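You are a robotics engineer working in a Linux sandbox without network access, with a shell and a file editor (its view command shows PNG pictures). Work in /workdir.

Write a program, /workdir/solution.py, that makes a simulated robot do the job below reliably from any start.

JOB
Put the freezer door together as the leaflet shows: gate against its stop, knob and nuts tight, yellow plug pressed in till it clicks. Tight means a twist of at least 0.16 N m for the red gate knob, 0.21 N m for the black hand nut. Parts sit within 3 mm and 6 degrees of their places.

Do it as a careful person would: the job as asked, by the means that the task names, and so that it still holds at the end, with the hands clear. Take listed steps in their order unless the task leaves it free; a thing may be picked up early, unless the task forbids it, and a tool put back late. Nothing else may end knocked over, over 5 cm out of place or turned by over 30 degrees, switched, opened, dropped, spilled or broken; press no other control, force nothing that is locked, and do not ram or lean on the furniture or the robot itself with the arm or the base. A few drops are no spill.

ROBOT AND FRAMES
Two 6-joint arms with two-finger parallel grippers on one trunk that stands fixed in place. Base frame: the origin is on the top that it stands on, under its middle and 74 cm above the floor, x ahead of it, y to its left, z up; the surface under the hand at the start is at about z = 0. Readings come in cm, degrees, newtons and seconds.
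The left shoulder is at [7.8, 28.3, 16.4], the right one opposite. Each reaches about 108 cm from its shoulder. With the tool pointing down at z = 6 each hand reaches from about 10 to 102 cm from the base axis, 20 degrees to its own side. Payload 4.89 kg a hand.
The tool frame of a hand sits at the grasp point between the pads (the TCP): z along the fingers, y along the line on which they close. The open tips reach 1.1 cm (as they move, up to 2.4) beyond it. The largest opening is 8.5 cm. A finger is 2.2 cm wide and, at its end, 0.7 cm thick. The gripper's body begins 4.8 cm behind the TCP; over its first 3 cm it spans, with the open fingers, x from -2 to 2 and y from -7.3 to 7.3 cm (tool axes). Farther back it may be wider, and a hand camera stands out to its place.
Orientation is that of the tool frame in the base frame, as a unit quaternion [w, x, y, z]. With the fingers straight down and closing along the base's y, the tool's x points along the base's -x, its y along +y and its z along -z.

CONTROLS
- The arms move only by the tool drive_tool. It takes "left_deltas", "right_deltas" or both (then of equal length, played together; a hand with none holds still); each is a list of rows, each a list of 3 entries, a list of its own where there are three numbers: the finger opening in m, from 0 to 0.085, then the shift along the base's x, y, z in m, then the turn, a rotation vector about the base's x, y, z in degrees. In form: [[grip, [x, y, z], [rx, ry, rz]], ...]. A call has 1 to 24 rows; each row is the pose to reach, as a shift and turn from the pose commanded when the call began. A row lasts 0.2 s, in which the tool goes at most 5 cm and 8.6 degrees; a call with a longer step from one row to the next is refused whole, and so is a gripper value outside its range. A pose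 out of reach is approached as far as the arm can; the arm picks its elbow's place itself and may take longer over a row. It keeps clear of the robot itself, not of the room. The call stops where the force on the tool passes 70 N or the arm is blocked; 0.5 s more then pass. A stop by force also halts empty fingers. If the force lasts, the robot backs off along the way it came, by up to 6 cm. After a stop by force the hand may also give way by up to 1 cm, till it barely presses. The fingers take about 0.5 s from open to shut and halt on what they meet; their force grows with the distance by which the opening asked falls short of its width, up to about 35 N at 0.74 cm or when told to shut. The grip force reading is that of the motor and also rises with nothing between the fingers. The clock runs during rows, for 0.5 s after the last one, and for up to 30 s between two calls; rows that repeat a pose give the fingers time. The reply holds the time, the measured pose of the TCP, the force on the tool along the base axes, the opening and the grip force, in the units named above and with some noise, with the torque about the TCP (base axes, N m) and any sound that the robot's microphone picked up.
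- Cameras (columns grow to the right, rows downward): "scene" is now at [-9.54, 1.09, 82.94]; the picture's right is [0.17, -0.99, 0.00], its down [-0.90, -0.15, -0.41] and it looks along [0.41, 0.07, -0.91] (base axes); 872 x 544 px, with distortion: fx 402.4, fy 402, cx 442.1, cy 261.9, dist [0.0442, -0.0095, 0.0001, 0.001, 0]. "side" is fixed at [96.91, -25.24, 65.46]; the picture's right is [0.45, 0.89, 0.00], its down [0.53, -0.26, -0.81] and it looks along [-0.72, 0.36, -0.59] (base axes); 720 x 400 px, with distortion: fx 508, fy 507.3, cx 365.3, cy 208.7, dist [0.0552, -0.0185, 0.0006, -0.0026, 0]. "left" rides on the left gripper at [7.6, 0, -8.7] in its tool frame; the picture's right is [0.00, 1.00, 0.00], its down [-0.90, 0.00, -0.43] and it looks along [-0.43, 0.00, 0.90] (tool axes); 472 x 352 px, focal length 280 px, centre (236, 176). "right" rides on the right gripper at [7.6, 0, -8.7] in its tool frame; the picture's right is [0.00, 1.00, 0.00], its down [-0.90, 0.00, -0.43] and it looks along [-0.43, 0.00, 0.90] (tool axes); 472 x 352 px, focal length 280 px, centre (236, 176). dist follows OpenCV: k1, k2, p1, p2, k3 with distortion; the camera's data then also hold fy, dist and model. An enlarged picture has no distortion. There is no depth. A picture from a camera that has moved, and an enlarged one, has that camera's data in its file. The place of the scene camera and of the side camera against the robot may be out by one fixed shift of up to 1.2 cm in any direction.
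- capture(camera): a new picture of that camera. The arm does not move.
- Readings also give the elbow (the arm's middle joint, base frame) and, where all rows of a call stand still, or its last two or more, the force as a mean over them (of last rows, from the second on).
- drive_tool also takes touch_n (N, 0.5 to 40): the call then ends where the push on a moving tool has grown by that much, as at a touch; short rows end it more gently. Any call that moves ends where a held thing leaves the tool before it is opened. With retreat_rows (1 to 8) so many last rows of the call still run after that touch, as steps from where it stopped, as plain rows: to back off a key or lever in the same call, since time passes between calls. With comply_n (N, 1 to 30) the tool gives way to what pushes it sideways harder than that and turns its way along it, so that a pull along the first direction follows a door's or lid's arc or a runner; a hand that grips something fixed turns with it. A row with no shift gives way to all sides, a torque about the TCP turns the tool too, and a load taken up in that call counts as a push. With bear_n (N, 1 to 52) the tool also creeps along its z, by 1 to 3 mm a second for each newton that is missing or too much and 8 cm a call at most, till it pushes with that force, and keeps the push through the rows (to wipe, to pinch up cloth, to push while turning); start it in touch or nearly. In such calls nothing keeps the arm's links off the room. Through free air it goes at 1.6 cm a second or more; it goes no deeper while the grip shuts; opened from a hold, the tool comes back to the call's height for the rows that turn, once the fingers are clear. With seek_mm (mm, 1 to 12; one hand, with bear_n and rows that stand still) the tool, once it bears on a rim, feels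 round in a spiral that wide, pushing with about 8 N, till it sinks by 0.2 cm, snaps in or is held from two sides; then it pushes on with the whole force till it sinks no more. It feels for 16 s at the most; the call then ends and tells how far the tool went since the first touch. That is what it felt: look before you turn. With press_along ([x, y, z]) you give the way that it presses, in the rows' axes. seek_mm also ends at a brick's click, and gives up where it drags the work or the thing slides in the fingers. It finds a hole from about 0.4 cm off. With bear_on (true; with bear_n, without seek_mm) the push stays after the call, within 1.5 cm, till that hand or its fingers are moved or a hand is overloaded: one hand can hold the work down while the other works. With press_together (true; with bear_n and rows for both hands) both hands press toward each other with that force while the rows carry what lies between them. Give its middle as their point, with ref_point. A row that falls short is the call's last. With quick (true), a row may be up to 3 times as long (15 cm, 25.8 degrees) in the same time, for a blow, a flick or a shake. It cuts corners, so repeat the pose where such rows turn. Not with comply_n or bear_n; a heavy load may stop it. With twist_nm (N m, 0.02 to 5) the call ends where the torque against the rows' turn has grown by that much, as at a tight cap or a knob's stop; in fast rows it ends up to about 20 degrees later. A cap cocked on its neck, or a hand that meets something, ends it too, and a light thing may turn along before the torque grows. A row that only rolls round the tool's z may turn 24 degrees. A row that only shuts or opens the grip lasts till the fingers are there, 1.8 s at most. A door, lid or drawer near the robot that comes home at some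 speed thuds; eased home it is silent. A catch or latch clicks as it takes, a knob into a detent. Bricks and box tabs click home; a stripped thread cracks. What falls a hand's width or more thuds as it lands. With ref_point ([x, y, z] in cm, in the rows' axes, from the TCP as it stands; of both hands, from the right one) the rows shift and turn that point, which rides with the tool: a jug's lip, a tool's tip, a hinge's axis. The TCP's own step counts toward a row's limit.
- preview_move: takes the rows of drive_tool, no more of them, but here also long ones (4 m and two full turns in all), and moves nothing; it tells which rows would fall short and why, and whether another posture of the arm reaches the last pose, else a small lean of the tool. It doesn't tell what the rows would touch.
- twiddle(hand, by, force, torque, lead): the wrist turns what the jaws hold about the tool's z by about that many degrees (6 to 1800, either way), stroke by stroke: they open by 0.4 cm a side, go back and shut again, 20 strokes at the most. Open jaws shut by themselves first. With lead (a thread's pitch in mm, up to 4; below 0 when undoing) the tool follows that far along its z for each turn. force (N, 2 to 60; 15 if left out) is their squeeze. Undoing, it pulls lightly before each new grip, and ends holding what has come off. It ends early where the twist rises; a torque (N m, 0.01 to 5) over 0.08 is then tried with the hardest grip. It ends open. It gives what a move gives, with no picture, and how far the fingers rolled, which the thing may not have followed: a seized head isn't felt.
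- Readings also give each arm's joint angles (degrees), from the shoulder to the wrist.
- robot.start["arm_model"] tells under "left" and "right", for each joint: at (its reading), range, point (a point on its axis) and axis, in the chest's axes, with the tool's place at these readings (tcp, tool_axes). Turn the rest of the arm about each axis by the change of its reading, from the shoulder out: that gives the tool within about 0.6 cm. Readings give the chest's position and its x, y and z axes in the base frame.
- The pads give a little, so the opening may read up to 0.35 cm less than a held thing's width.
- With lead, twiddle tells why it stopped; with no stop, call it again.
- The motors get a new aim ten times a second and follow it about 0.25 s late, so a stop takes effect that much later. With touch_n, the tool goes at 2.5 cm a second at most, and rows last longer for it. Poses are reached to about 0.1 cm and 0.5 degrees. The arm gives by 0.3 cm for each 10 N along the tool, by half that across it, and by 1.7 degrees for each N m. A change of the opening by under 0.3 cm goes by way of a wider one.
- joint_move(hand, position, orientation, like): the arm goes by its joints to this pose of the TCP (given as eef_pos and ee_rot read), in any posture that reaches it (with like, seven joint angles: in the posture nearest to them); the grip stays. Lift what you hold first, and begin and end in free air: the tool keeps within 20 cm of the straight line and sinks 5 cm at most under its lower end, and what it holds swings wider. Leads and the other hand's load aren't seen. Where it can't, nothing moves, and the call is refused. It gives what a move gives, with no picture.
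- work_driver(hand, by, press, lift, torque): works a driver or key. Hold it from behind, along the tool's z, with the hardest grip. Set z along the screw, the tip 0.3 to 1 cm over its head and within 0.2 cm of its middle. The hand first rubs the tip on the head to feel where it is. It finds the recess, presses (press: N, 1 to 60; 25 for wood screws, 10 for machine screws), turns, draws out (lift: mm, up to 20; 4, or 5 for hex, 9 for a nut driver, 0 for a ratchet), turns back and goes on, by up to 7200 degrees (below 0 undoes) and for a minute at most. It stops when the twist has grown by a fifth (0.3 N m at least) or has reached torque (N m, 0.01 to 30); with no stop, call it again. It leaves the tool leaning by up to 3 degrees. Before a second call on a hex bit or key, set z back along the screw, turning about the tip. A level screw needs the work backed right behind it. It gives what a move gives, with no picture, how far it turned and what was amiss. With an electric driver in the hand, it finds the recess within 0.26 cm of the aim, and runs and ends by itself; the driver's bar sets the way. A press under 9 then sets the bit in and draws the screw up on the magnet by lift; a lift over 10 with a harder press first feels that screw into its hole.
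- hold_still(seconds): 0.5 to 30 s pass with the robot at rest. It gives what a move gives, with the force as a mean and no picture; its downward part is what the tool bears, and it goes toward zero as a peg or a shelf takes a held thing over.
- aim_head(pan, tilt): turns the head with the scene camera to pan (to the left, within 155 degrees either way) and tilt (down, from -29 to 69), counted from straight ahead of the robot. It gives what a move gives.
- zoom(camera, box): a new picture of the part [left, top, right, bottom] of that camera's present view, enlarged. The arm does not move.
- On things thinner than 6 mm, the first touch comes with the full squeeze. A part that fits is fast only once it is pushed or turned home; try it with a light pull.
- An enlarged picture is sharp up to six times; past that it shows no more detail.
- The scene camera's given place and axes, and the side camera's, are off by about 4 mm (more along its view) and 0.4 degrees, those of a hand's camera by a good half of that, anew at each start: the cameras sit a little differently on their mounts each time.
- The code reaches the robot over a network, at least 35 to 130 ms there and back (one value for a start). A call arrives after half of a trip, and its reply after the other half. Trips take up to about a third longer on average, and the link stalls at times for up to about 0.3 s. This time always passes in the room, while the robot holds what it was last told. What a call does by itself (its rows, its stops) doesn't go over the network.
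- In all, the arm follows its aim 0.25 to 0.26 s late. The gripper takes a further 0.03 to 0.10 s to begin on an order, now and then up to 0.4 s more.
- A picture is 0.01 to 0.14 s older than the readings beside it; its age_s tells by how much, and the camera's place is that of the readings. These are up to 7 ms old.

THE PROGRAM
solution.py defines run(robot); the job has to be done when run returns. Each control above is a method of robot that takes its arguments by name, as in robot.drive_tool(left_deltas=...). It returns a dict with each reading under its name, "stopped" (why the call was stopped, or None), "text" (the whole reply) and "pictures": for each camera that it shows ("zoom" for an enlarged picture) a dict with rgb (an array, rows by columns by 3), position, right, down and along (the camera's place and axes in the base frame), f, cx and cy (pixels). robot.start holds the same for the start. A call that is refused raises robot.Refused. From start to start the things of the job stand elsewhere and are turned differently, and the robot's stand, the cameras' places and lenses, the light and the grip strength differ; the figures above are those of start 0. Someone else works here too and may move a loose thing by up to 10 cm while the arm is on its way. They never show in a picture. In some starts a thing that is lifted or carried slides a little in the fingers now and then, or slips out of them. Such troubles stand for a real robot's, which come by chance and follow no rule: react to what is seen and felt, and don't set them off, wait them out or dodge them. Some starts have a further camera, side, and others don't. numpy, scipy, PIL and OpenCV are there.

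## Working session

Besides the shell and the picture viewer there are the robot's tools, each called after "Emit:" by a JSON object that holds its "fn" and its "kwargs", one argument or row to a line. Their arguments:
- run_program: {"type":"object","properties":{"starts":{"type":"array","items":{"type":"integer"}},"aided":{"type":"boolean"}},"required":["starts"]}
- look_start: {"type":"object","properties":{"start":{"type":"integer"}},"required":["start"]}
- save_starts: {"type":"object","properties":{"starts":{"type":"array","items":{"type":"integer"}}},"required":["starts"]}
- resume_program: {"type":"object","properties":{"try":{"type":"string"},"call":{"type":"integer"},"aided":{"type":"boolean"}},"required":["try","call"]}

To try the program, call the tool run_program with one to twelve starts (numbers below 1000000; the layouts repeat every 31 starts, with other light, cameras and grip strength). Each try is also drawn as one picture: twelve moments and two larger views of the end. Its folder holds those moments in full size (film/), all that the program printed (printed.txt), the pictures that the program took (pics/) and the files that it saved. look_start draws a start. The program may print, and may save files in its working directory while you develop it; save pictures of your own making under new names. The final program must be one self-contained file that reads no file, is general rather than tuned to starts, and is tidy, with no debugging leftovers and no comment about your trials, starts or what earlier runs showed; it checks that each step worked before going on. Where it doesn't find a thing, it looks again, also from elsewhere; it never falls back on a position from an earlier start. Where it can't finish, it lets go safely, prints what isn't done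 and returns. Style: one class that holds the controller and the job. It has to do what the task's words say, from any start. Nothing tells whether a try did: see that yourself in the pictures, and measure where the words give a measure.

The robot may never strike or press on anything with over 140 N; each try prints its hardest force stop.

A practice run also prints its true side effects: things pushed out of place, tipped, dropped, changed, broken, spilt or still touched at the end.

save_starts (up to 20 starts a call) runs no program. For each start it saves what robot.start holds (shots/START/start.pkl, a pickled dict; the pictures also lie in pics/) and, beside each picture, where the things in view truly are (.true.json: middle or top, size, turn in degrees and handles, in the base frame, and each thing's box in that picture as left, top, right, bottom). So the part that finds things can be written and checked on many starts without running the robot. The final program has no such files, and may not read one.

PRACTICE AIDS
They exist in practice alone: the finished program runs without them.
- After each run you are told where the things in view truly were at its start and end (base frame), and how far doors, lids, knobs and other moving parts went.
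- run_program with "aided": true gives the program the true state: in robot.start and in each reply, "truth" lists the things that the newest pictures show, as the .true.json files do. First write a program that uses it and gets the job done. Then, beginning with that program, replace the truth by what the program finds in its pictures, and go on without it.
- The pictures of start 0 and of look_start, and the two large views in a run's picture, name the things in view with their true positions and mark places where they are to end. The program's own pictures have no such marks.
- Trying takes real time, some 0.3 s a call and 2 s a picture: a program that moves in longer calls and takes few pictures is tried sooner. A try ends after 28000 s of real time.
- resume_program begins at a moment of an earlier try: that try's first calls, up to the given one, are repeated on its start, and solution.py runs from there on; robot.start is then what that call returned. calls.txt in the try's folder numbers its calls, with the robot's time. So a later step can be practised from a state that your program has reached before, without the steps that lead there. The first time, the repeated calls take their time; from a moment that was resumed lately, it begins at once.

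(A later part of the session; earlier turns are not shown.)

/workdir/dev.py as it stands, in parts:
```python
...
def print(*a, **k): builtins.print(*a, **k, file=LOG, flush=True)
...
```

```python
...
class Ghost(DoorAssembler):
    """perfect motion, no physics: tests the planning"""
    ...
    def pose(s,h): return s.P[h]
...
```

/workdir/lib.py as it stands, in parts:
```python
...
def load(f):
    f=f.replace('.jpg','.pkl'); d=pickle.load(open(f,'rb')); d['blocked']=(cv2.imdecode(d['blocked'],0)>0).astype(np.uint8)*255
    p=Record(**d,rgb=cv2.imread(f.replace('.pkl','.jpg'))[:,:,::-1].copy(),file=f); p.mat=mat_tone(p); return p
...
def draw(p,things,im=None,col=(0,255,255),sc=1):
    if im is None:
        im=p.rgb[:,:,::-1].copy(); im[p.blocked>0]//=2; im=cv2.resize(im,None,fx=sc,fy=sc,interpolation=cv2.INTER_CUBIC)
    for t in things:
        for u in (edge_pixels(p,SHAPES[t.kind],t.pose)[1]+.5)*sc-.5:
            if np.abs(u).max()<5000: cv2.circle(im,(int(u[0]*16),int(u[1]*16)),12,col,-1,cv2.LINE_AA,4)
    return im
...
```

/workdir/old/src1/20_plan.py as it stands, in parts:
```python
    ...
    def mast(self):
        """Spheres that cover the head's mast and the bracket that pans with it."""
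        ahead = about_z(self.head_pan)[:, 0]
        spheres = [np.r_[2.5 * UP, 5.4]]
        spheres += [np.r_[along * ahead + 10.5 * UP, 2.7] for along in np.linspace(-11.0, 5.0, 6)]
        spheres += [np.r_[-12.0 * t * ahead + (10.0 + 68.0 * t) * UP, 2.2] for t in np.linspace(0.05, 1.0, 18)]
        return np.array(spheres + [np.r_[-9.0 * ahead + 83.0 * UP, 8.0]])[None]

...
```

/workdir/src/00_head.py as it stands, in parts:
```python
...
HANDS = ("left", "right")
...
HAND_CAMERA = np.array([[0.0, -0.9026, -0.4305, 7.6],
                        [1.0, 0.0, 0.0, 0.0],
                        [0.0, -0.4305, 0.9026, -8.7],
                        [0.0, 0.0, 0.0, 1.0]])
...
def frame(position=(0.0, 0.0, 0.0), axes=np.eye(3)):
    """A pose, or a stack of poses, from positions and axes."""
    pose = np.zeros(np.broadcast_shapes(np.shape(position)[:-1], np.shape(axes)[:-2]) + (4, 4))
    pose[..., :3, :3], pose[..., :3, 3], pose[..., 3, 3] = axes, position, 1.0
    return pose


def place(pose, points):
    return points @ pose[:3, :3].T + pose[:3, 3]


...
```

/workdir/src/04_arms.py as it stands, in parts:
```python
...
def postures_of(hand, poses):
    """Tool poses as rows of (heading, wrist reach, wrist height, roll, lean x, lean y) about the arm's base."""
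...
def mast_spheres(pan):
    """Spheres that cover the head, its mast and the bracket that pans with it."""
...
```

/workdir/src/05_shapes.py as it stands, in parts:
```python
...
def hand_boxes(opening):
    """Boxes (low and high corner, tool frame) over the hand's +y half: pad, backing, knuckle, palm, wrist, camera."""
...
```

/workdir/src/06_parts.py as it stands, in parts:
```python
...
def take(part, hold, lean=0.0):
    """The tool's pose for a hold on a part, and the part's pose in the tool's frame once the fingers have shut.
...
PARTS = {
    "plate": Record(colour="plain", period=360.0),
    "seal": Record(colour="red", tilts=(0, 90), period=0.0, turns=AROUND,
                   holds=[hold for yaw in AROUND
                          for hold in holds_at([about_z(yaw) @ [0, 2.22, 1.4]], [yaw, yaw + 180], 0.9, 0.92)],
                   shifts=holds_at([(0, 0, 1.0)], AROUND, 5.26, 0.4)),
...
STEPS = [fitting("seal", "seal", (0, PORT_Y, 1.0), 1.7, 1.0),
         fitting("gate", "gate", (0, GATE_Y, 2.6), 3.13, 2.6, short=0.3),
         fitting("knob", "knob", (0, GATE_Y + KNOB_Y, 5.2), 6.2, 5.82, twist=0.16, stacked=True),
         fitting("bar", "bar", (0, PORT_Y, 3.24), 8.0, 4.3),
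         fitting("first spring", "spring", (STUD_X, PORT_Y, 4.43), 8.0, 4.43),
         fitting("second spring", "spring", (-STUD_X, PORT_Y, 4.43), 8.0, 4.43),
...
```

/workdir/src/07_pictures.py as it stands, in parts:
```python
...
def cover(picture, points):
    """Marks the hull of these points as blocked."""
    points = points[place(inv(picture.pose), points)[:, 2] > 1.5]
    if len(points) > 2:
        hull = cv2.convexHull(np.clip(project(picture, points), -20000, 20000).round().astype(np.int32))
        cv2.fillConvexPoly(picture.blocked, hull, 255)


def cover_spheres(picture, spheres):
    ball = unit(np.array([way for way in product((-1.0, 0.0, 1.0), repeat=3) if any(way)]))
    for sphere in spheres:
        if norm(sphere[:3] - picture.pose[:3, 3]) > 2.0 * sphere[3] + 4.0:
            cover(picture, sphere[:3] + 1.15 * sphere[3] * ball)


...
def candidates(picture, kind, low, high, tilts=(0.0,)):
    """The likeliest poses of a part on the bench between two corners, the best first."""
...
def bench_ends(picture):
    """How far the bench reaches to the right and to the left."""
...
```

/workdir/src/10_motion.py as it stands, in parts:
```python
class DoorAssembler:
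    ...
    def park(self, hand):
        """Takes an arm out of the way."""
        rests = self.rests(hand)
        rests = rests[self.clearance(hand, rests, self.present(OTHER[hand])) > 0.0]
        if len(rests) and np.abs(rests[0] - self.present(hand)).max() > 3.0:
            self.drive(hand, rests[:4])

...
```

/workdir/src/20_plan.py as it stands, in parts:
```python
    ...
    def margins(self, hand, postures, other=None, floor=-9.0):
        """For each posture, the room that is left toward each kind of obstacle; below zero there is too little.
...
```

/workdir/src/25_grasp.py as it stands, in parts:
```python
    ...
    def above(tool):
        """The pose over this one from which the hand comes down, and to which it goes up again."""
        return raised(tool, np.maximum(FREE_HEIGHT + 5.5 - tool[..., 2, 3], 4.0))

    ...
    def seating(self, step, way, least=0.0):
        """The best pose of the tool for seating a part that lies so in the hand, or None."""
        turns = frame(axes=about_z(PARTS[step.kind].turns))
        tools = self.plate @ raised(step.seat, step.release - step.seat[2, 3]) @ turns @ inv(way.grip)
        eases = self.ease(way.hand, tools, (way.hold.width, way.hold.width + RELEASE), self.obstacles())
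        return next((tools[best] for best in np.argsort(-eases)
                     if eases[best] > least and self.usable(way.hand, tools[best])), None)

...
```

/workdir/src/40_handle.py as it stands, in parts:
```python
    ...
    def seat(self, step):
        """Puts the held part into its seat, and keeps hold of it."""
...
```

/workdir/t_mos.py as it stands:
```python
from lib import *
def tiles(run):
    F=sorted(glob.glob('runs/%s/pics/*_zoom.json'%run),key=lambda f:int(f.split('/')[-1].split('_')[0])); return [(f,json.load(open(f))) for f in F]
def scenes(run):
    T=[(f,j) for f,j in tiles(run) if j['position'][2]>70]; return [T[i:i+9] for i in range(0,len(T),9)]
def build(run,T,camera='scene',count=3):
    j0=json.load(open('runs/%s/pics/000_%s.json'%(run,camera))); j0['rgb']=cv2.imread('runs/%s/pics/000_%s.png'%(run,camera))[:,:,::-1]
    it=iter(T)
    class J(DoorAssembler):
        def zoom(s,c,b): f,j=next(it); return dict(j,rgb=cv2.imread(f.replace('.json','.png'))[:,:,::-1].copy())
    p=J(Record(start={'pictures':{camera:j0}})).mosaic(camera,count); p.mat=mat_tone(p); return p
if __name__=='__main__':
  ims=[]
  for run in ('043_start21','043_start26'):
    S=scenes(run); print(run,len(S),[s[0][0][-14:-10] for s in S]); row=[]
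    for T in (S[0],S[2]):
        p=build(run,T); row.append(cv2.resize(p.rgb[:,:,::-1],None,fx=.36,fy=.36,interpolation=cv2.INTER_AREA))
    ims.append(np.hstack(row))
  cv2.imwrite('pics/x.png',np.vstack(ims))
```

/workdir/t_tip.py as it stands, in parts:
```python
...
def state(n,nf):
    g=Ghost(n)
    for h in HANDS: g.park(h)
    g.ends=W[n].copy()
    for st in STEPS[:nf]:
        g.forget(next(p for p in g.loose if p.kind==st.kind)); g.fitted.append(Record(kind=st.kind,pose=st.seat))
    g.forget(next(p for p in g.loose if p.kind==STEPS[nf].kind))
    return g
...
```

```bash
cd /workdir && cat > t_w.py <<'E'
from t_mos import *
W=pickle.load(open('walls.pkl','rb')); print(type(W),[(k,W[k]) for k in list(W)[:3]] if isinstance(W,dict) else W[:3])
ims=[]
for n in range(21,31):
    run='043_start%d'%n; S=scenes(run); p=build(run,S[0]); e=bench_ends(p); print(n,e); W[n]=e
pickle.dump(W,open('walls.pkl','wb'))
T=[(f,j) for f,j in tiles('043_start26') if 66<int(f.split('/')[-1].split('_')[0])<71]
p=build('043_start26',T,'left',2); tool=p.pose@inv(HAND_CAMERA)
for box, side in product(hand_boxes(8.5)[:4], (1.0, -1.0)): cover(p, place(tool, np.array(list(product(*box.T))) * [1.0, side, 1.0]))
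st=pickle.load(open('shots/26/start.pkl','rb')); print(st['head pan, tilt']); mast=mast_spheres(st['head pan, tilt'][0])[0]; cover_spheres(p,mast[mast[:,2]<40])
im=draw(p,[Record(kind='spring',pose=frame([8.3,1.8,0]))]); cv2.imwrite('pics/x.png',im)
print([(round(g.score,2),g.pose[:2,3]) for g in candidates(p,'spring',np.array([-7,-60.]),np.array([60,60.]))])
E
./py t_w.py; (./py ghost.py - 21 22 23 24 25 > g1.txt &  ./py ghost.py - 26 27 28 29 30 > g2.txt; wait); cat g1.txt g2.txt
```

```text
<class 'dict'> [(0, array([-52.,  80.])), (1, array([-67.,  63.])), (2, array([-65.,  66.]))]
21 [-68.  64.]
22 [-67.  65.]
23 [-61.  71.]
24 [-61.  70.]
25 [-55.  75.]
26 [-52.  79.]
27 [-52.  80.]
28 [-67.  65.]
29 [-62.  70.]
30 [-62.  70.]
[17.5, 61.6]
[(0.38, array([8.81, 1.71])), (0.22, array([44.66, 35.18])), (0.2, array([29.53, -5.16])), (0.19, array([-5.24, 30.52])), (0.19, array([ 6.83, -5.14])), (0.18, array([ 8.1 , -5.11]))]
21 [-68.  64.] r l l r r-20 r l l l <chute : the chute is not in sight> l r rows 458 wall7.1 522s
22 [-67.  65.] l l-20 l l l l l r-45 l r r r r rows 510 wall7.4 12s
23 [-61.  71.] r l l r r l r-50 l l r l r rows 599 wall4.9 10s
24 [-61.  70.] r l-20 r l l l r l l l r r rows 510 wall6.0 9s
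25 [-55.  75.] r l-35 l r l r l l l l l-20 l l rows 610 wall4.8 11s
26 [-52.  79.] r l-20 l r l l l-50 l l l l l r rows 598 wall4.5 14s
27 [-52.  80.] l r l l l l l l l l r rows 540 wall4.6 10s
28 [-67.  65.] l r r r l r r l l l r r rows 523 wall5.6 14s
29 [-62.  70.] r r r l l r-45 l r r l r r rows 551 wall5.7 13s
30 [-62.  70.] r r l l-20 l r l l40 l l l l r rows 543 wall4.8 17s
```

View /workdir/pics/x.png

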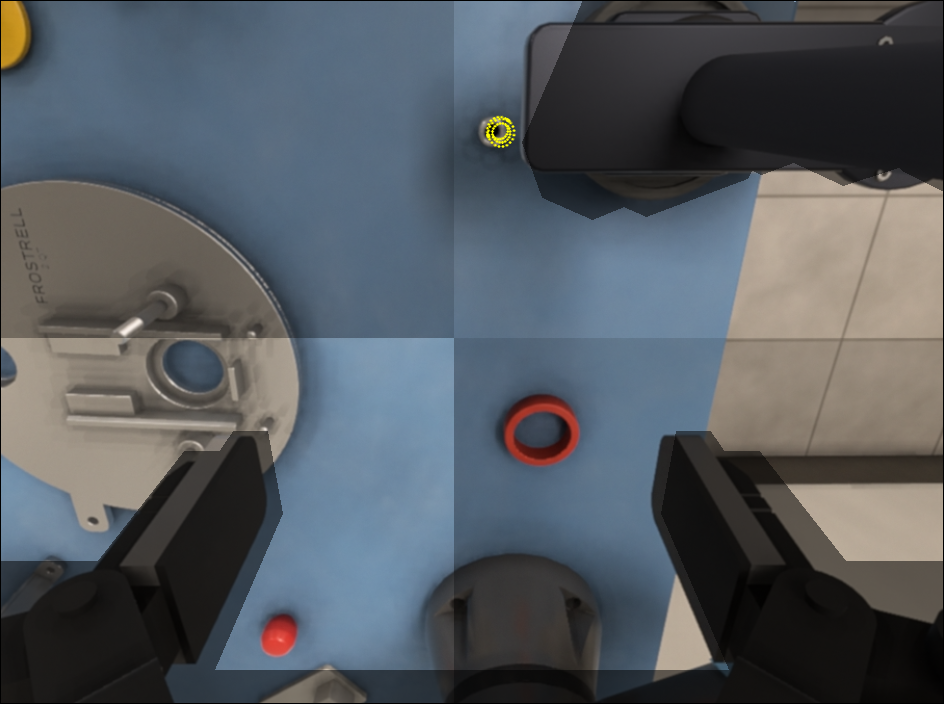

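```bash
cd /workdir && cat > t_21.py <<'E'
from ghost import *
g=Ghost(21); g.ends=W[21].copy()
for h in HANDS: g.park(h)
g.loose=[p for p in g.loose if p.kind in('chute','neck','plug')]; g.fitted=[Record(kind=s.kind,pose=s.seat) for s in STEPS[:8]]; st=STEPS[8]
for pan in (g.state['head pan, tilt'][0],30,50,-50):
  g.state=dict(g.state); g.state['head pan, tilt']=[pan,60]
  for h in HANDS:
    for hold in PARTS['chute'].holds:
        w=take(Record(kind='chute',pose=np.eye(4)),hold); w.hand=h; t=g.plate@st.seat@inv(w.grip)
        print(pan,h,hold.yaw,g.margins(h,postures_of(h,np.array([t,g.above(t)]))).min(0).round(1),g.seating(st,w) is not None)
E
./py t_21.py
```

```text
4.4 left 0 [24.1 15.9 34.4  8.2 28.5  0.2 21.7 11.3 56.2  7.  13.2 99. ] False
4.4 left 180 [27.  15.9 34.4  9.1 28.5  0.2 21.7 11.3 52.9  7.  13.2 99. ] False
4.4 right 0 [25.  14.6 32.4  9.1 30.5  0.2 21.7 50.9 13.5  7.  13.2 99. ] False
4.4 right 180 [22.1 14.6 32.4  8.2 30.5  0.2 21.7 54.2 13.5  7.  13.2 99. ] False
30 left 0 [24.1 15.9 34.4  8.2 28.5  1.6 21.7 11.3 56.2  7.  13.2 99. ] True
30 left 180 [27.  15.9 34.4  9.1 28.5  1.6 21.7 11.3 52.9  7.  13.2 99. ] True
30 right 0 [25.  14.6 32.4  9.1 30.5  1.6 21.7 50.9 13.5  7.  13.2 99. ] True
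30 right 180 [22.1 14.6 32.4  8.2 30.5  1.6 21.7 54.2 13.5  7.  13.2 99. ] True
50 left 0 [24.1 15.9 34.4  8.2 28.5  3.2 21.7 11.3 56.2  7.  13.2 99. ] True
50 left 180 [27.  15.9 34.4  9.1 28.5  3.2 21.7 11.3 52.9  7.  13.2 99. ] True
50 right 0 [25.  14.6 32.4  9.1 30.5  3.2 21.7 50.9 13.5  7.  13.2 99. ] True
50 right 180 [22.1 14.6 32.4  8.2 30.5  3.2 21.7 54.2 13.5  7.  13.2 99. ] True
-50 left 0 [24.1 15.9 34.4  8.2 28.5  2.2 21.7 11.3 56.2  7.  13.2 99. ] True
-50 left 180 [27.  15.9 34.4  9.1 28.5  2.2 21.7 11.3 52.9  7.  13.2 99. ] True
-50 right 0 [25.  14.6 32.4  9.1 30.5  2.2 21.7 50.9 13.5  7.  13.2 99. ] True
-50 right 180 [22.1 14.6 32.4  8.2 30.5  2.2 21.7 54.2 13.5  7.  13.2 99. ] True
```

```bash
cd /workdir; ls; wc -l src/*; cat src/00_head* src/04_arms* src/10_motion*
```

```text
base.py
body.pkl
cal1.npy
cal1.pkl
cal1.py
cal2.py
dev.py
e1.py
exp.py
exp_carry.py
exp_drop.py
exp_knob.py
exp_probe.py
exp_probe2.py
exp_tumble.py
feas.py
final.sh
fit.py
g1.txt
g2.txt
g3.txt
g4.txt
geo1.py
geo2.py
ghost.py
kin.py
lib.py
lint.py
mk.sh
mont.py
old
pics
py
rep.sh
runs
scenes.pkl
sets.pkl
sets34.pkl
shots
show.sh
solution.py
src
start0
sub.py
t_21.py
t_absent.py
t_body.py
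t_body2.py
t_c18.py
t_drop.py
t_hand.py
t_hole.py
t_k2.py
t_k3.py
t_k4.py
t_k5.py
t_k6.py
t_k7.py
t_leaf.py
t_load.py
t_mos.py
t_p.py
t_plate.py
t_r2.py
t_rev.py
t_rev2.py
t_scene.py
t_seat.py
t_sets.py
t_shapes.py
t_tilt.py
t_tip.py
t_w.py
t_wall.py
t_x.py
truth.py
vis.py
walls.pkl
   118 src/00_head.py
   100 src/04_arms.py
   124 src/05_shapes.py
   133 src/06_parts.py
   434 src/07_pictures.py
   166 src/10_motion.py
    94 src/20_plan.py
   103 src/25_grasp.py
   101 src/30_look.py
   158 src/35_find.py
   214 src/40_handle.py
    77 src/50_finish.py
   114 src/60_job.py
     4 src/90_run.py
  1940 total
"""Assembles the freezer door as its leaflet shows. Lengths are in cm, angles in degrees, poses are 4 x 4."""
from contextlib import suppress
from itertools import islice, product
from types import SimpleNamespace as Record

import cv2
import numpy as np
from numpy.lib.stride_tricks import sliding_window_view
from numpy.linalg import inv, norm
from scipy.ndimage import gaussian_filter, gaussian_filter1d
from scipy.spatial.transform import Rotation

HANDS = ("left", "right")
OTHER = {"left": "right", "right": "left"}
SIDE = {"left": 1.0, "right": -1.0}
UP = np.array([0.0, 0.0, 1.0])

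# The arms: base axis, shoulder height, link lengths, and the wrist's offsets.
BASE_X, BASE_Y, SHOULDER_Z = 6.0, 42.0, 16.4
UPPER_ARM, FOREARM, WRIST_OUT, WRIST_ASIDE, TOOL_LENGTH = 42.5, 39.2, 10.0, 13.4, 24.2
TOOL_DOWN = np.diag([-1.0, 1.0, -1.0])
MAX_ROLL = 155.0

# How far to either side the robot's own stand reaches, the room to leave toward a wall at the bench's end and toward
# the leaflet, and the height above which the fingers travel.
OWN_ROOM, WALL_ROOM, LEAFLET_ROOM, FREE_HEIGHT = 52.0, 4.5, 1.5, 9.5

# How far the fingers open to let go of a part, and how far the tool may lean away from its camera and toward it.
RELEASE = 0.8
LEAN_RANGE = (-50.0, 40.0)

# What a step raises when it goes wrong, or when a picture shows too little to work with.
SETBACKS = (RuntimeError, ValueError, cv2.error)

# A hand camera's nominal pose (right, down, along, place) in the tool frame.
HAND_CAMERA = np.array([[0.0, -0.9026, -0.4305, 7.6],
                        [1.0, 0.0, 0.0, 0.0],
                        [0.0, -0.4305, 0.9026, -8.7],
                        [0.0, 0.0, 0.0, 1.0]])

# The leaflet's board.
LEAFLET_HALF_WIDTH, LEAFLET_LENGTH, LEAFLET_SLOPE = 21.0, 30.0, 62.0


def changed(record, **fields):
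    """A copy of a record in which these fields differ."""
    return Record(**{**vars(record), **fields})


# ---------------------------------------------------------------------- poses

def spin(vector):
    return Rotation.from_rotvec(vector, degrees=True).as_matrix()


def rotvec(matrix):
    return Rotation.from_matrix(matrix).as_rotvec(degrees=True)


def about_z(angle):
    return spin(np.multiply.outer(angle, UP))


def wrap(angle, period=360.0):
    return (angle + period / 2) % period - period / 2


def unit(vector):
    return vector / np.maximum(norm(vector, axis=-1, keepdims=True), 1e-12)


def frame(position=(0.0, 0.0, 0.0), axes=np.eye(3)):
    """A pose, or a stack of poses, from positions and axes."""
    pose = np.zeros(np.broadcast_shapes(np.shape(position)[:-1], np.shape(axes)[:-2]) + (4, 4))
    pose[..., :3, :3], pose[..., :3, 3], pose[..., 3, 3] = axes, position, 1.0
    return pose


def place(pose, points):
    return points @ pose[:3, :3].T + pose[:3, 3]


def raised(pose, height):
    return frame(np.multiply.outer(height, UP)) @ pose


def distance(first, second):
    return norm((first - second)[:3, 3])


def angle_between(first, second):
    return norm(rotvec(first[:3, :3] @ second[:3, :3].T))


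def yaw_of(pose):
    """The turn about the vertical, by the y axis, which stays level in a tool that leans."""
    return np.degrees(np.arctan2(-pose[0, 1], pose[1, 1]))


def tilt_of(pose):
    return np.degrees(np.arccos(np.clip(pose[2, 2], -1.0, 1.0)))


def lean_of(tool):
    """How far a tool leans about the line on which it closes."""
    return np.degrees(np.arctan2(-tool[2, 0], -tool[2, 2]))


def tool_axes(yaw, lean=0.0):
    """The tool pointing down, its camera looking toward yaw; lean swings the fingers that way too."""
    return about_z(yaw) @ spin([0.0, -lean, 0.0]) @ TOOL_DOWN


def tip_reach(opening):
    """How far the fingertips reach beyond the TCP."""
    return 2.4 - 1.3 * (opening / 8.5) ** 2.5


# ---------------------------------------------------------------------- arms

def postures_of(hand, poses):
    """Tool poses as rows of (heading, wrist reach, wrist height, roll, lean x, lean y) about the arm's base."""
    wrist = poses[:, :3, 3] - TOOL_LENGTH * poses[:, :3, 2] - [BASE_X, BASE_Y * SIDE[hand], 0.0]
    radius = np.maximum(norm(wrist[:, :2], axis=1), WRIST_ASIDE + 1e-6)
    heading = np.degrees(np.arctan2(wrist[:, 1], wrist[:, 0]) + SIDE[hand] * np.arcsin(WRIST_ASIDE / radius))
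    local = about_z(-heading) @ poses[:, :3, :3]
    normal = np.cross(-UP, local[:, :, 2])
    lean = unit(normal) * np.degrees(np.arctan2(norm(normal, axis=1), -local[:, 2, 2]))[:, None]
    plumb = spin(-lean) @ local
    roll = np.degrees(np.arctan2(-plumb[:, 1, 0], -plumb[:, 0, 0]))
    return np.c_[heading, np.sqrt(radius ** 2 - WRIST_ASIDE ** 2), wrist[:, 2], roll, lean[:, :2]]


def tool_poses(hand, postures):
    """The reverse of postures_of."""
    heading = about_z(postures[:, 0])
    axes = heading @ spin(np.c_[postures[:, 4:6], np.zeros(len(postures))]) @ about_z(postures[:, 3]) @ TOOL_DOWN
    wrist = (postures[:, 1:2] * heading[:, :, 0] - WRIST_ASIDE * SIDE[hand] * heading[:, :, 1]
             + postures[:, 2:3] * UP + [BASE_X, BASE_Y * SIDE[hand], 0.0])
    return frame(wrist + TOOL_LENGTH * axes[:, :, 2], axes)


def between(hand, first, last):
    """The postures from first to last, in steps that one row of a move can take."""
    poses = tool_poses(hand, first + np.linspace(0, 1, 9)[:, None] * (last - first))
    way = norm(np.diff(poses[:, :3, 3], axis=0), axis=1).max()
    turn = norm(rotvec(poses[1:, :3, :3] @ poses[:-1, :3, :3].transpose(0, 2, 1)), axis=1).max()
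    count = int(np.ceil(max(8 * way / 4.4, 8 * turn / 7.8, abs(last[0] - first[0]) / 7.0, 1.0)))
    return first + np.linspace(0, 1, count + 1)[1:, None] * (last - first)


def both(make):
    return [make(side) for side in (1.0, -1.0)]


def chain(start, end, radius, count):
    """For each posture, a row of spheres from one point to another."""
    centres = start[:, None] + np.linspace(0, 1, count)[:, None] * (end - start)[:, None]
    return np.concatenate([centres, np.full(centres.shape[:2] + (1,), radius)], 2).astype(np.float32)


def arm_spheres(hand, postures, opening=5.0, overhang=(0.0, 0.0)):
    """Spheres (x, y, z, r) that cover the arm, by section, and which of the postures are in reach."""
    x, y, z, tcp = np.moveaxis(tool_poses(hand, postures)[:, :3], 2, 0)
    heading = about_z(postures[:, 0])
    ahead, aside = heading[:, :, 0], SIDE[hand] * heading[:, :, 1]
    foot = np.tile([BASE_X, BASE_Y * SIDE[hand], 0.0], (len(postures), 1))
    shoulder = foot + SHOULDER_Z * UP
    wrist3 = tcp - TOOL_LENGTH * z
    out = unit(SIDE[hand] * np.cross(z, aside))
    wrist2 = wrist3 - WRIST_OUT * out
    wrist1 = wrist2 + 12.7 * aside
    forward, rise = ((wrist1 - shoulder) * ahead).sum(1), wrist1[:, 2] - SHOULDER_Z
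    span = np.hypot(forward, rise)
    bend = (UPPER_ARM ** 2 + span ** 2 - FOREARM ** 2) / (2 * UPPER_ARM * span)
    pitch = np.arctan2(rise, forward) + np.arccos(np.clip(bend, -1, 1))
    elbow = shoulder + UPPER_ARM * (np.cos(pitch)[:, None] * ahead + np.sin(pitch)[:, None] * UP)
    reachable = ((span > 13.0) & (span < 81.0) & (postures[:, 1] > 8.0) & (np.abs(postures[:, 3]) <= MAX_ROLL)
                 & (np.abs(postures[:, 0]) < 165.0))
    tip, half = tcp + tip_reach(opening) * z, opening / 2
    sections = {
        "shoulder": [chain(foot, foot, 7.5, 1), chain(foot + 6 * UP, shoulder + 2 * UP, 6.0, 4),
                     chain(shoulder - 5 * aside, shoulder - 15.8 * aside, 6.0, 3)],
        "upper arm": [chain(shoulder - 13.8 * aside, elbow - 13.8 * aside, 5.1, 11)],
        "forearm": [chain(elbow - 14.7 * aside, elbow - 2.7 * aside, 5.6, 4),
                    chain(elbow - 0.7 * aside, wrist1, 4.0, 11)],
        "wrist": [chain(wrist1 + 2 * aside, wrist2, 4.1, 5), chain(wrist2 - out, wrist3 + out, 4.1, 4)],
        "hand": [chain(wrist3 - 2 * z, tcp - 8.5 * z, 4.1, 6),
                 chain(tcp - 4.5 * x - 11 * z, tcp - 4.5 * x - 8 * z, 1.8, 2),
                 chain(tcp + 7.6 * x - 9.3 * z, tcp + 4.5 * x - 12 * z, 2.0, 2),
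                 *both(lambda s: chain(tcp + s * (5.2 + 0.1 * opening) * y - 9.5 * z,
                                       tip + s * (half + 1.7) * y - 5.6 * z, 1.6, 3))],
        "fingers": both(lambda s: chain(tip + s * (half + 0.5) * y - 3.5 * z,
                                        tip + s * (half + 0.3) * y - 1.1 * z, 1.1, 3)),
        "load": [chain(tip + overhang[0] * x, tip + overhang[1] * x, 1.0, 4)],
    }
    return {name: np.concatenate(parts, 1) for name, parts in sections.items()}, reachable


def joined(sections, names=None):
    return np.concatenate([sections[name] for name in names or sections], 1)


def mast_spheres(pan):
    """Spheres that cover the head, its mast and the bracket that pans with it."""
    ahead = about_z(pan)[:, 0]
    spheres = [np.r_[2.5 * UP, 5.4], np.r_[-9.0 * ahead + 83.0 * UP, 8.0]]
    spheres += [np.r_[along * ahead + 10.5 * UP, 2.7] for along in np.linspace(-11.0, 5.0, 6)]
    spheres += [np.r_[-12.0 * t * ahead + (10.0 + 68.0 * t) * UP, 2.2] for t in np.linspace(0.05, 1.0, 18)]
    return np.array([spheres], np.float32)


def gap(first, second):
    """The least gap, for each posture, between two sets of spheres."""
    one, two = first[..., :3], second[..., :3]
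    square = (one * one).sum(2)[:, :, None] + (two * two).sum(2)[:, None] - 2 * one @ two.transpose(0, 2, 1)
    return (np.sqrt(np.maximum(square, 0.0)) - first[:, :, None, 3] - second[:, None, :, 3]).min((1, 2))


class DoorAssembler:
    """The controller for both arms, and the job. A step that goes wrong raises RuntimeError and is tried again."""

    def __init__(self, robot):
        self.robot = robot
        self.state = robot.start
        self.opening = {hand: 8.5 for hand in HANDS}
        self.mounts = {hand: HAND_CAMERA for hand in HANDS}
        self.scene_shift = np.eye(4)                  # the correction to the scene camera's place
        self.ends = np.array([-OWN_ROOM, OWN_ROOM])   # the bench's ends along y
        self.first = None                             # the scene picture from before the arms moved
        self.leaflet = None
        self.plate = None
        self.loose = []                               # the parts that lie about
        self.fitted = []                              # those on the door, with poses in the plate's frame
        self.load = None                              # the grip on the part in the hand
        self.mistaken = []                            # guesses at parts that have come to nothing
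        self.balked = []                              # tool poses that have failed in this step
        self.unsure = []                              # steps that the last look could not confirm
        self.entered = False                          # this step's part is in its seat
        self.repeated = False                         # this step has failed its check before
        self.upset = False                            # a part may have tipped over or strayed
        self.heard = ""                               # the sounds since the part was brought to its seat

    def trace(self, *things):
        pass

    # ------------------------------------------------------------------ readings and moves

    def call(self, control, **arguments):
        """Uses a control, keeps its readings, and checks that a held part is still there."""
        try:
            reply = getattr(self.robot, control)(**arguments)
        except self.robot.Refused as refusal:
            raise RuntimeError(f"{control} was refused: {refusal}") from refusal
        if "left_eef_pos" in reply:
            self.state = reply
            self.heard += reply["text"].partition("heard")[2].partition("\n")[0]
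            self.check_load()
        return reply

    def check_load(self):
        load = self.load
        if load is not None and load.width - self.width(load.hand) > min(0.6, 0.5 * load.width):
            self.trace("dropped", load)
            self.load, self.upset = None, True
            raise RuntimeError(f"the {load.kind} slipped out of the fingers")

    def carries(self, hand):
        return self.load is not None and self.load.hand == hand

    def pose(self, hand):
        w, x, y, z = self.state[hand + "_ee_rot"]
        return frame(self.state[hand + "_eef_pos"], Rotation.from_quat([x, y, z, w]).as_matrix())

    def width(self, hand):
        return self.state[hand + "_gripper_width"]

    def force(self, hand):
        return np.array(self.state[hand + "_force"])

    def rows(self, hand, poses):
        """The rows that take a tool through these poses."""
        here, rows, last = self.pose(hand), [], np.zeros(3)
        for pose in poses:
            turn = rotvec(pose[:3, :3] @ here[:3, :3].T)
            if norm(turn - last) > 180.0:
                turn = turn - 360.0 * unit(turn)
            rows.append([self.opening[hand] / 100, ((pose - here)[:3, 3] / 100).tolist(), turn.tolist()])
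            last = turn
        return rows

    def follow(self, hand, poses, hold=0, **options):
        """Drives through the poses, and tells why the tool stopped early if it did."""
        for first in range(0, len(poses), 20):
            rows = self.rows(hand, poses[first:first + 20])
            if first + 20 >= len(poses):
                rows += rows[-1:] * hold
            reply = self.call("drive_tool", **{hand + "_deltas": rows}, **options)
            if reply["stopped"]:
                return reply["stopped"]
            if "short by" in reply["text"]:
                self.balk(hand, poses[-1], f"the {hand} arm falls short")
        return None

    def move(self, hand, pose, stride=4.0, hold=0, **options):
        """Moves the tool in a straight line."""
        here = self.pose(hand)
        way, turn = (pose - here)[:3, 3], rotvec(pose[:3, :3] @ here[:3, :3].T)
        count = int(np.ceil(max(norm(way) / stride, norm(turn) / 7.5, 1.0)))
        share = np.linspace(0, 1, count + 1)[1:, None]
        return self.follow(hand, frame(here[:3, 3] + share * way, spin(share * turn) @ here[:3, :3]), hold, **options)

    def home_in(self, hand, pose, **options):
        """Moves the tool through free air, and once more if it has not landed well."""
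        for _ in range(3):
            if self.move(hand, pose, hold=1, **options):
                raise RuntimeError(f"the {hand} hand met something on its way")
            if distance(self.pose(hand), pose) < 0.1 and angle_between(self.pose(hand), pose) < 0.6:
                return

    def balk(self, hand, pose, reason):
        """Gives up a pose of the tool, so that the next try takes another."""
        self.balked.append(Record(hand=hand, pose=pose))
        raise RuntimeError(reason)

    def shift(self, hand, offset, **options):
        return self.move(hand, frame(offset) @ self.pose(hand), **options)

    def stay(self, hand, rows=3, **options):
        row = [self.opening[hand] / 100, [0.0, 0.0, 0.0], [0.0, 0.0, 0.0]]
        return self.call("drive_tool", **{hand + "_deltas": [row] * rows}, **options)

    def grip(self, hand, opening):
        self.opening[hand] = float(np.clip(opening, 0.0, 8.5))
        self.stay(hand, 2)

    def in_reach(self, hand, poses):
        """Asks the robot whether it can take the tool through these poses."""
        keep = np.unique(np.linspace(len(poses) - 1, 0, min(len(poses), 20)).round().astype(int))
        try:
            reply = self.call("preview_move", **{hand + "_deltas": self.rows(hand, poses[keep])})
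        except RuntimeError:
            return False
        return "fall short" not in reply["text"]

    def present(self, hand):
        """An arm's present posture."""
        return postures_of(hand, self.pose(hand)[None])[0]

    def drive(self, hand, postures):
        """Takes the arm through free air to the first of these postures to which there is a way."""
        for posture in postures:
            for route in islice(self.routes(hand, self.present(hand), posture), 6):
                poses = tool_poses(hand, route)
                if self.in_reach(hand, poses):
                    if self.follow(hand, poses, hold=1):
                        raise RuntimeError(f"the {hand} arm was stopped on its way")
                    return
        self.balk(hand, tool_poses(hand, postures[:1])[0], f"the {hand} arm has no clear way")

    def park(self, hand):
        """Takes an arm out of the way."""
        rests = self.rests(hand)
        rests = rests[self.clearance(hand, rests, self.present(OTHER[hand])) > 0.0]
        if len(rests) and np.abs(rests[0] - self.present(hand)).max() > 3.0:
            self.drive(hand, rests[:4])

    def give_way(self, hand, rests):
        """Takes an idle arm to the best of these postures, after the other has drawn back if it has to."""
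        if np.abs(rests[0] - self.present(hand)).max() > 0.1:
            if next(self.routes(hand, self.present(hand), rests[0]), None) is None:
                self.park(OTHER[hand])
            self.drive(hand, rests[:4])

    def travel(self, hand, pose, onward=(), opening=None):
        """Takes the tool to a pose, after the other arm has made way for it and for the poses that are to follow."""
        postures = postures_of(hand, np.array([pose, *onward]))
        rests = self.making_way(hand, postures)
        if not len(rests):
            self.balk(hand, pose, f"the {hand} arm has no room there")
        self.give_way(OTHER[hand], rests)
        if opening is not None:
            self.opening[hand] = opening
        self.drive(hand, postures[:1])
```

```bash
cd /workdir; cat src/20_plan* src/25_grasp*
```

```text
    # ------------------------------------------------------------------ room for the arms

    def leaflet_gap(self, spheres):
        """The least gap to the leaflet and to its stand behind it."""
        board = place(inv(self.leaflet @ frame(axes=spin([0.0, -LEAFLET_SLOPE, 0.0]))), spheres[..., :3])
        along, across, off = np.moveaxis(board, -1, 0)
        beyond = np.stack([along - LEAFLET_LENGTH, np.abs(across) - LEAFLET_HALF_WIDTH, off], -1)
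        return (norm(np.maximum(beyond, 0.0), axis=-1) - spheres[..., 3]).min(1)

    def spheres(self, hand, postures):
        """The spheres that cover an arm and what it holds."""
        overhang = (0.0, 0.0)
        if self.carries(hand):
            along = place(self.load.grip, SHAPES[self.load.kind].cloud)[:, 0]
            overhang = (along.min(), along.max())
        return arm_spheres(hand, np.atleast_2d(postures), overhang=overhang)

    def margins(self, hand, postures, other=None, floor=-9.0):
        """For each posture, the room that is left toward each kind of obstacle; below zero there is too little.

        other is the other arm's posture, and floor the height that the hand must keep.
        """
        arm, reachable = self.spheres(hand, postures)
        whole, tool = joined(arm), joined(arm, ("hand", "fingers"))
        trunk, swinging = joined(arm, ("shoulder", "upper arm")), whole[:, 5:]
        foot = gap(arm["fingers"], np.array([[[BASE_X, -BASE_Y * SIDE[hand], 0.0, 7.5]]])) - 4.6
        gaps = [gap(tool, trunk) - 3.0,
                gap(arm["wrist"], trunk) - 4.0,
                gap(arm["load"], trunk) - 0.5,
                gap(tool[:, 6:], arm["forearm"]) - 3.0,
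                np.maximum(foot, 0.25 + 0.1 * foot),
                gap(whole, mast_spheres(self.state["head pan, tilt"][0])) - 0.8,
                self.leaflet_gap(whole) - LEAFLET_ROOM,
                (self.ends[1] - swinging[..., 1] - swinging[..., 3]).min(1) - WALL_ROOM,
                (swinging[..., 1] - swinging[..., 3] - self.ends[0]).min(1) - WALL_ROOM,
                (arm["hand"][..., 2] - arm["hand"][..., 3]).min(1) - 1.2,
                (tool[..., 2] - tool[..., 3] - 5.0 * (tool[..., 0] > 56.0)).min(1) - floor,
                np.where(reachable, 99.0, -99.0)]
        if other is not None:
            gaps.append(gap(whole, joined(self.spheres(OTHER[hand], other)[0])) - 2.4)
        return np.stack(gaps, 1)

    def clearance(self, hand, postures, other=None):
        return self.margins(hand, postures, other).min(1)

    def routes(self, hand, first, last):
        """Yields clear ways from one posture to another: straight if it can be, else by way of others."""
        other = self.present(OTHER[hand])
        floor = FREE_HEIGHT + (self.load.hold.tip if self.load is not None else 0.0)
        least = np.minimum(self.margins(hand, [first, last], other, floor) - 0.05, 0.0)

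        def extend(tree, posture, needed):
            for path in tree[:1] + sorted(tree[1:], key=lambda path: norm(path[-1] - posture))[:2]:
                steps = between(hand, path[-1], posture)
                if (self.margins(hand, steps, other, floor) >= needed).all():
                    tree.append(np.vstack([path, steps]))
                    return tree[-1]
            return None

        straight = extend([first[None]], last, least.min(0))
        if straight is not None:
            yield straight[1:]
        trees, random = ([first[None]], [last[None]]), np.random.default_rng(len(self.balked))
        for spread in np.linspace(0.2, 2.5, 700):
            share = random.choice([0.0, 1.0, random.random()], 6)
            via = first + share * (last - first) + spread * random.normal(size=6) * [16, 12, 10, 20, 0, 0]
            if self.margins(hand, via, other, floor).min() > 0.2:
                head, tail = (extend(tree, via, needed) for tree, needed in zip(trees, least))
                if head is not None and tail is not None:
                    yield np.vstack([head[1:], tail[-2::-1]])

    def rests(self, hand):
        """Postures in which an arm can wait, upright unless it holds a part, the most usual first."""
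        headings = np.arange(-160.0, 161.0, 10.0)
        stances = [(42, 44), (36, 50), (50, 44)] if self.carries(hand) else [(28, 92), (38, 84), (16, 96), (45, 62)]
        options = np.array([[heading, *stance, 0.0, 0.0, 0.0] for heading, stance in product(headings, stances)])
        clear = (self.clearance(hand, options) > 0.3).reshape(len(headings), -1)
        stretch = np.cumsum(~clear.any(1))
        here = np.argmin(np.abs(headings - self.present(hand)[0]) + 999.0 * ~clear.any(1))
        unusual = np.abs(headings + 60.0 * SIDE[hand])[:, None] + 12.0 * np.arange(len(stances))
        keep = (clear & (stretch == stretch[here])[:, None]).ravel()
        return options[keep][np.argsort(unusual.ravel()[keep])]

    def making_way(self, hand, postures):
        """Postures of the other arm that leave room for all of these, the present one first if it will do."""
        swing = self.leaflet_gap(self.spheres(hand, np.linspace(self.present(hand), postures[0], 16))[0]["shoulder"])
        if self.clearance(hand, postures).min() < 0.0 or swing.min() < min(LEAFLET_ROOM, swing[0] - 0.05):
            return []
        options = np.vstack([self.present(OTHER[hand]), self.rests(OTHER[hand])])
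        working = joined(self.spheres(hand, postures)[0]).reshape(1, -1, 4)
        room = gap(joined(self.spheres(OTHER[hand], options)[0]), working) - 2.4
        order = np.argsort(0.04 * np.arange(len(room)) - np.minimum(room, 3.0))
        return options[order][room[order] > 0.0]

    # ------------------------------------------------------------------ choice of grips

    def door(self):
        """The plate and the parts that are fitted to it."""
        parts = [Record(kind=part.kind, pose=self.plate @ part.pose) for part in self.fitted]
        return [Record(kind="plate", pose=self.plate)] + parts

    def things(self):
        """All that is known to stand on the bench."""
        return self.door() + [part for part in self.loose if part.on_mat]

    def others(self, part):
        return [thing for thing in self.things()
                if part is None or thing.kind != part.kind or distance(thing.pose, part.pose) > 1.0]

    def obstacles(self, but=None):
        return points_of(self.others(but))

    @staticmethod
    def above(tool):
        """The pose over this one from which the hand comes down, and to which it goes up again."""
        return raised(tool, np.maximum(FREE_HEIGHT + 5.5 - tool[..., 2, 3], 4.0))

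    def ease(self, hand, tools, openings, points):
        """Rates tool poses by the room round the arm and the fingers; below zero a pose can't be used."""
        postures = postures_of(hand, np.concatenate([tools, self.above(tools)]))
        arm = self.clearance(hand, postures).reshape(2, -1).min(0)
        for balk in self.balked:
            alike = ((tools * balk.pose)[:, :3, :3].sum(1) > [0.7, 0.7, 0.99]).all(1)
            arm[alike & (norm((tools - balk.pose)[:, :2, 3], axis=1) < 3.0) & (balk.hand == hand)] = -9.0
        fingers = [min(hand_gap(tool, opening, points) for opening in openings) if room > 0.0 else 0.0
                   for tool, room in zip(tools, arm)]
        room = np.minimum(np.minimum(arm, 3.0) - 0.3, 3.0 * np.array(fingers) - 0.3)
        return room * (1.0 - np.abs(postures[:len(tools), 3]) / 600.0)

    def usable(self, hand, tool):
        """Whether the hand can go down to this pose, with the other arm out of the way."""
        return len(self.making_way(hand, postures_of(hand, np.array([tool, self.above(tool)])))) > 0

    def seating(self, step, way, least=0.0):
        """The best pose of the tool for seating a part that lies so in the hand, or None."""
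        turns = frame(axes=about_z(PARTS[step.kind].turns))
        tools = self.plate @ raised(step.seat, step.release - step.seat[2, 3]) @ turns @ inv(way.grip)
        eases = self.ease(way.hand, tools, (way.hold.width, way.hold.width + RELEASE), self.obstacles())
        return next((tools[best] for best in np.argsort(-eases)
                     if eases[best] > least and self.usable(way.hand, tools[best])), None)

    def grasps(self, part, holds, leans=(0.0,), least=0.0):
        """The ways in which a part can be taken, the easiest first."""
        ways, points = [], self.obstacles(but=part)
        for hand, hold, lean in product(HANDS, holds, leans):
            way = take(part, hold, lean)
            if way is not None and hand_gap(inv(way.grip), hold.opening, SHAPES[part.kind].cloud) > 0.05:
                ease = self.ease(hand, way.tool[None], (hold.width, hold.opening), points)[0]
                habit = 0.01 * SIDE[hand] * part.pose[1, 3] - 0.02 * abs(lean)
                way.hand, way.rating = hand, ease + habit - 3.0 * way.skew - 0.12 * tilt_of(righted(way))
                if ease > least:
                    ways.append(way)
        return (way for way in sorted(ways, key=lambda way: -way.rating) if self.usable(way.hand, way.tool))

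    def direct_grasp(self, step, part):
        """A grip with which the part can be both picked up and seated."""
        ways = self.grasps(part, PARTS[part.kind].holds)
        return next((way for way in ways if self.seating(step, way) is not None), None)

    def free_places(self, kind, near, but=None):
        """Spots on the bench with room all round for this part, the nearest first."""
        spots = np.array(list(product(np.arange(18.0, 48.0, 3.0), np.arange(-45.0, 46.0, 3.0), [0.0])))
        room = self.leaflet_gap(np.c_[spots, np.full(len(spots), 3.0)][:, None])
        for thing in self.others(but):
            room = np.minimum(room, norm(spots - thing.pose[:3, 3] * [1, 1, 0], axis=1) - SHAPES[thing.kind].radius)
        spots = spots[room > SHAPES[kind].radius + 2.0]
        return spots[np.argsort(norm(spots - near, axis=1))]

    def stopovers(self, way, part=None):
        """Yields poses on the bench in which a part so held can be set down."""
        points, rest = self.obstacles(but=part), righted(way)
        for spot in self.free_places(way.kind, way.tool[:3, 3], but=part)[:80:2]:
            poses = frame(spot, about_z(AROUND)) @ rest
            tools = poses @ inv(way.grip)
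            eases = self.ease(way.hand, tools, (way.hold.width, way.hold.opening), points)
            for best in np.argsort(-eases)[:3]:
                if eases[best] > min(1.5, 0.5 * eases.max()) > 0.1 and self.usable(way.hand, tools[best]):
                    yield poses[best]

    def stopover(self, step, way, part=None):
        """A pose in which a part can be set down and then be taken with a grip that seats it, or None."""
        return next((pose for pose in self.stopovers(way, part)
                     if self.direct_grasp(step, upright(way.kind, pose)) is not None), None)

    def plan(self, step, part):
        """A grip for a part, or None. Unless it is direct, the part must be set down on the way and taken anew."""
        way = self.direct_grasp(step, part) if part.on_mat and tilt_of(part.pose) < 10.0 else None
        if way is not None:
            way.direct = True
            return way
        for least in (0.0, -0.9):
            for way in islice(self.grasps(part, PARTS[part.kind].holds + PARTS[part.kind].shifts, LEANS, least), 12):
                if self.stopover(step, way, part) is not None:
                    way.direct = False
                    return way
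        return None
```

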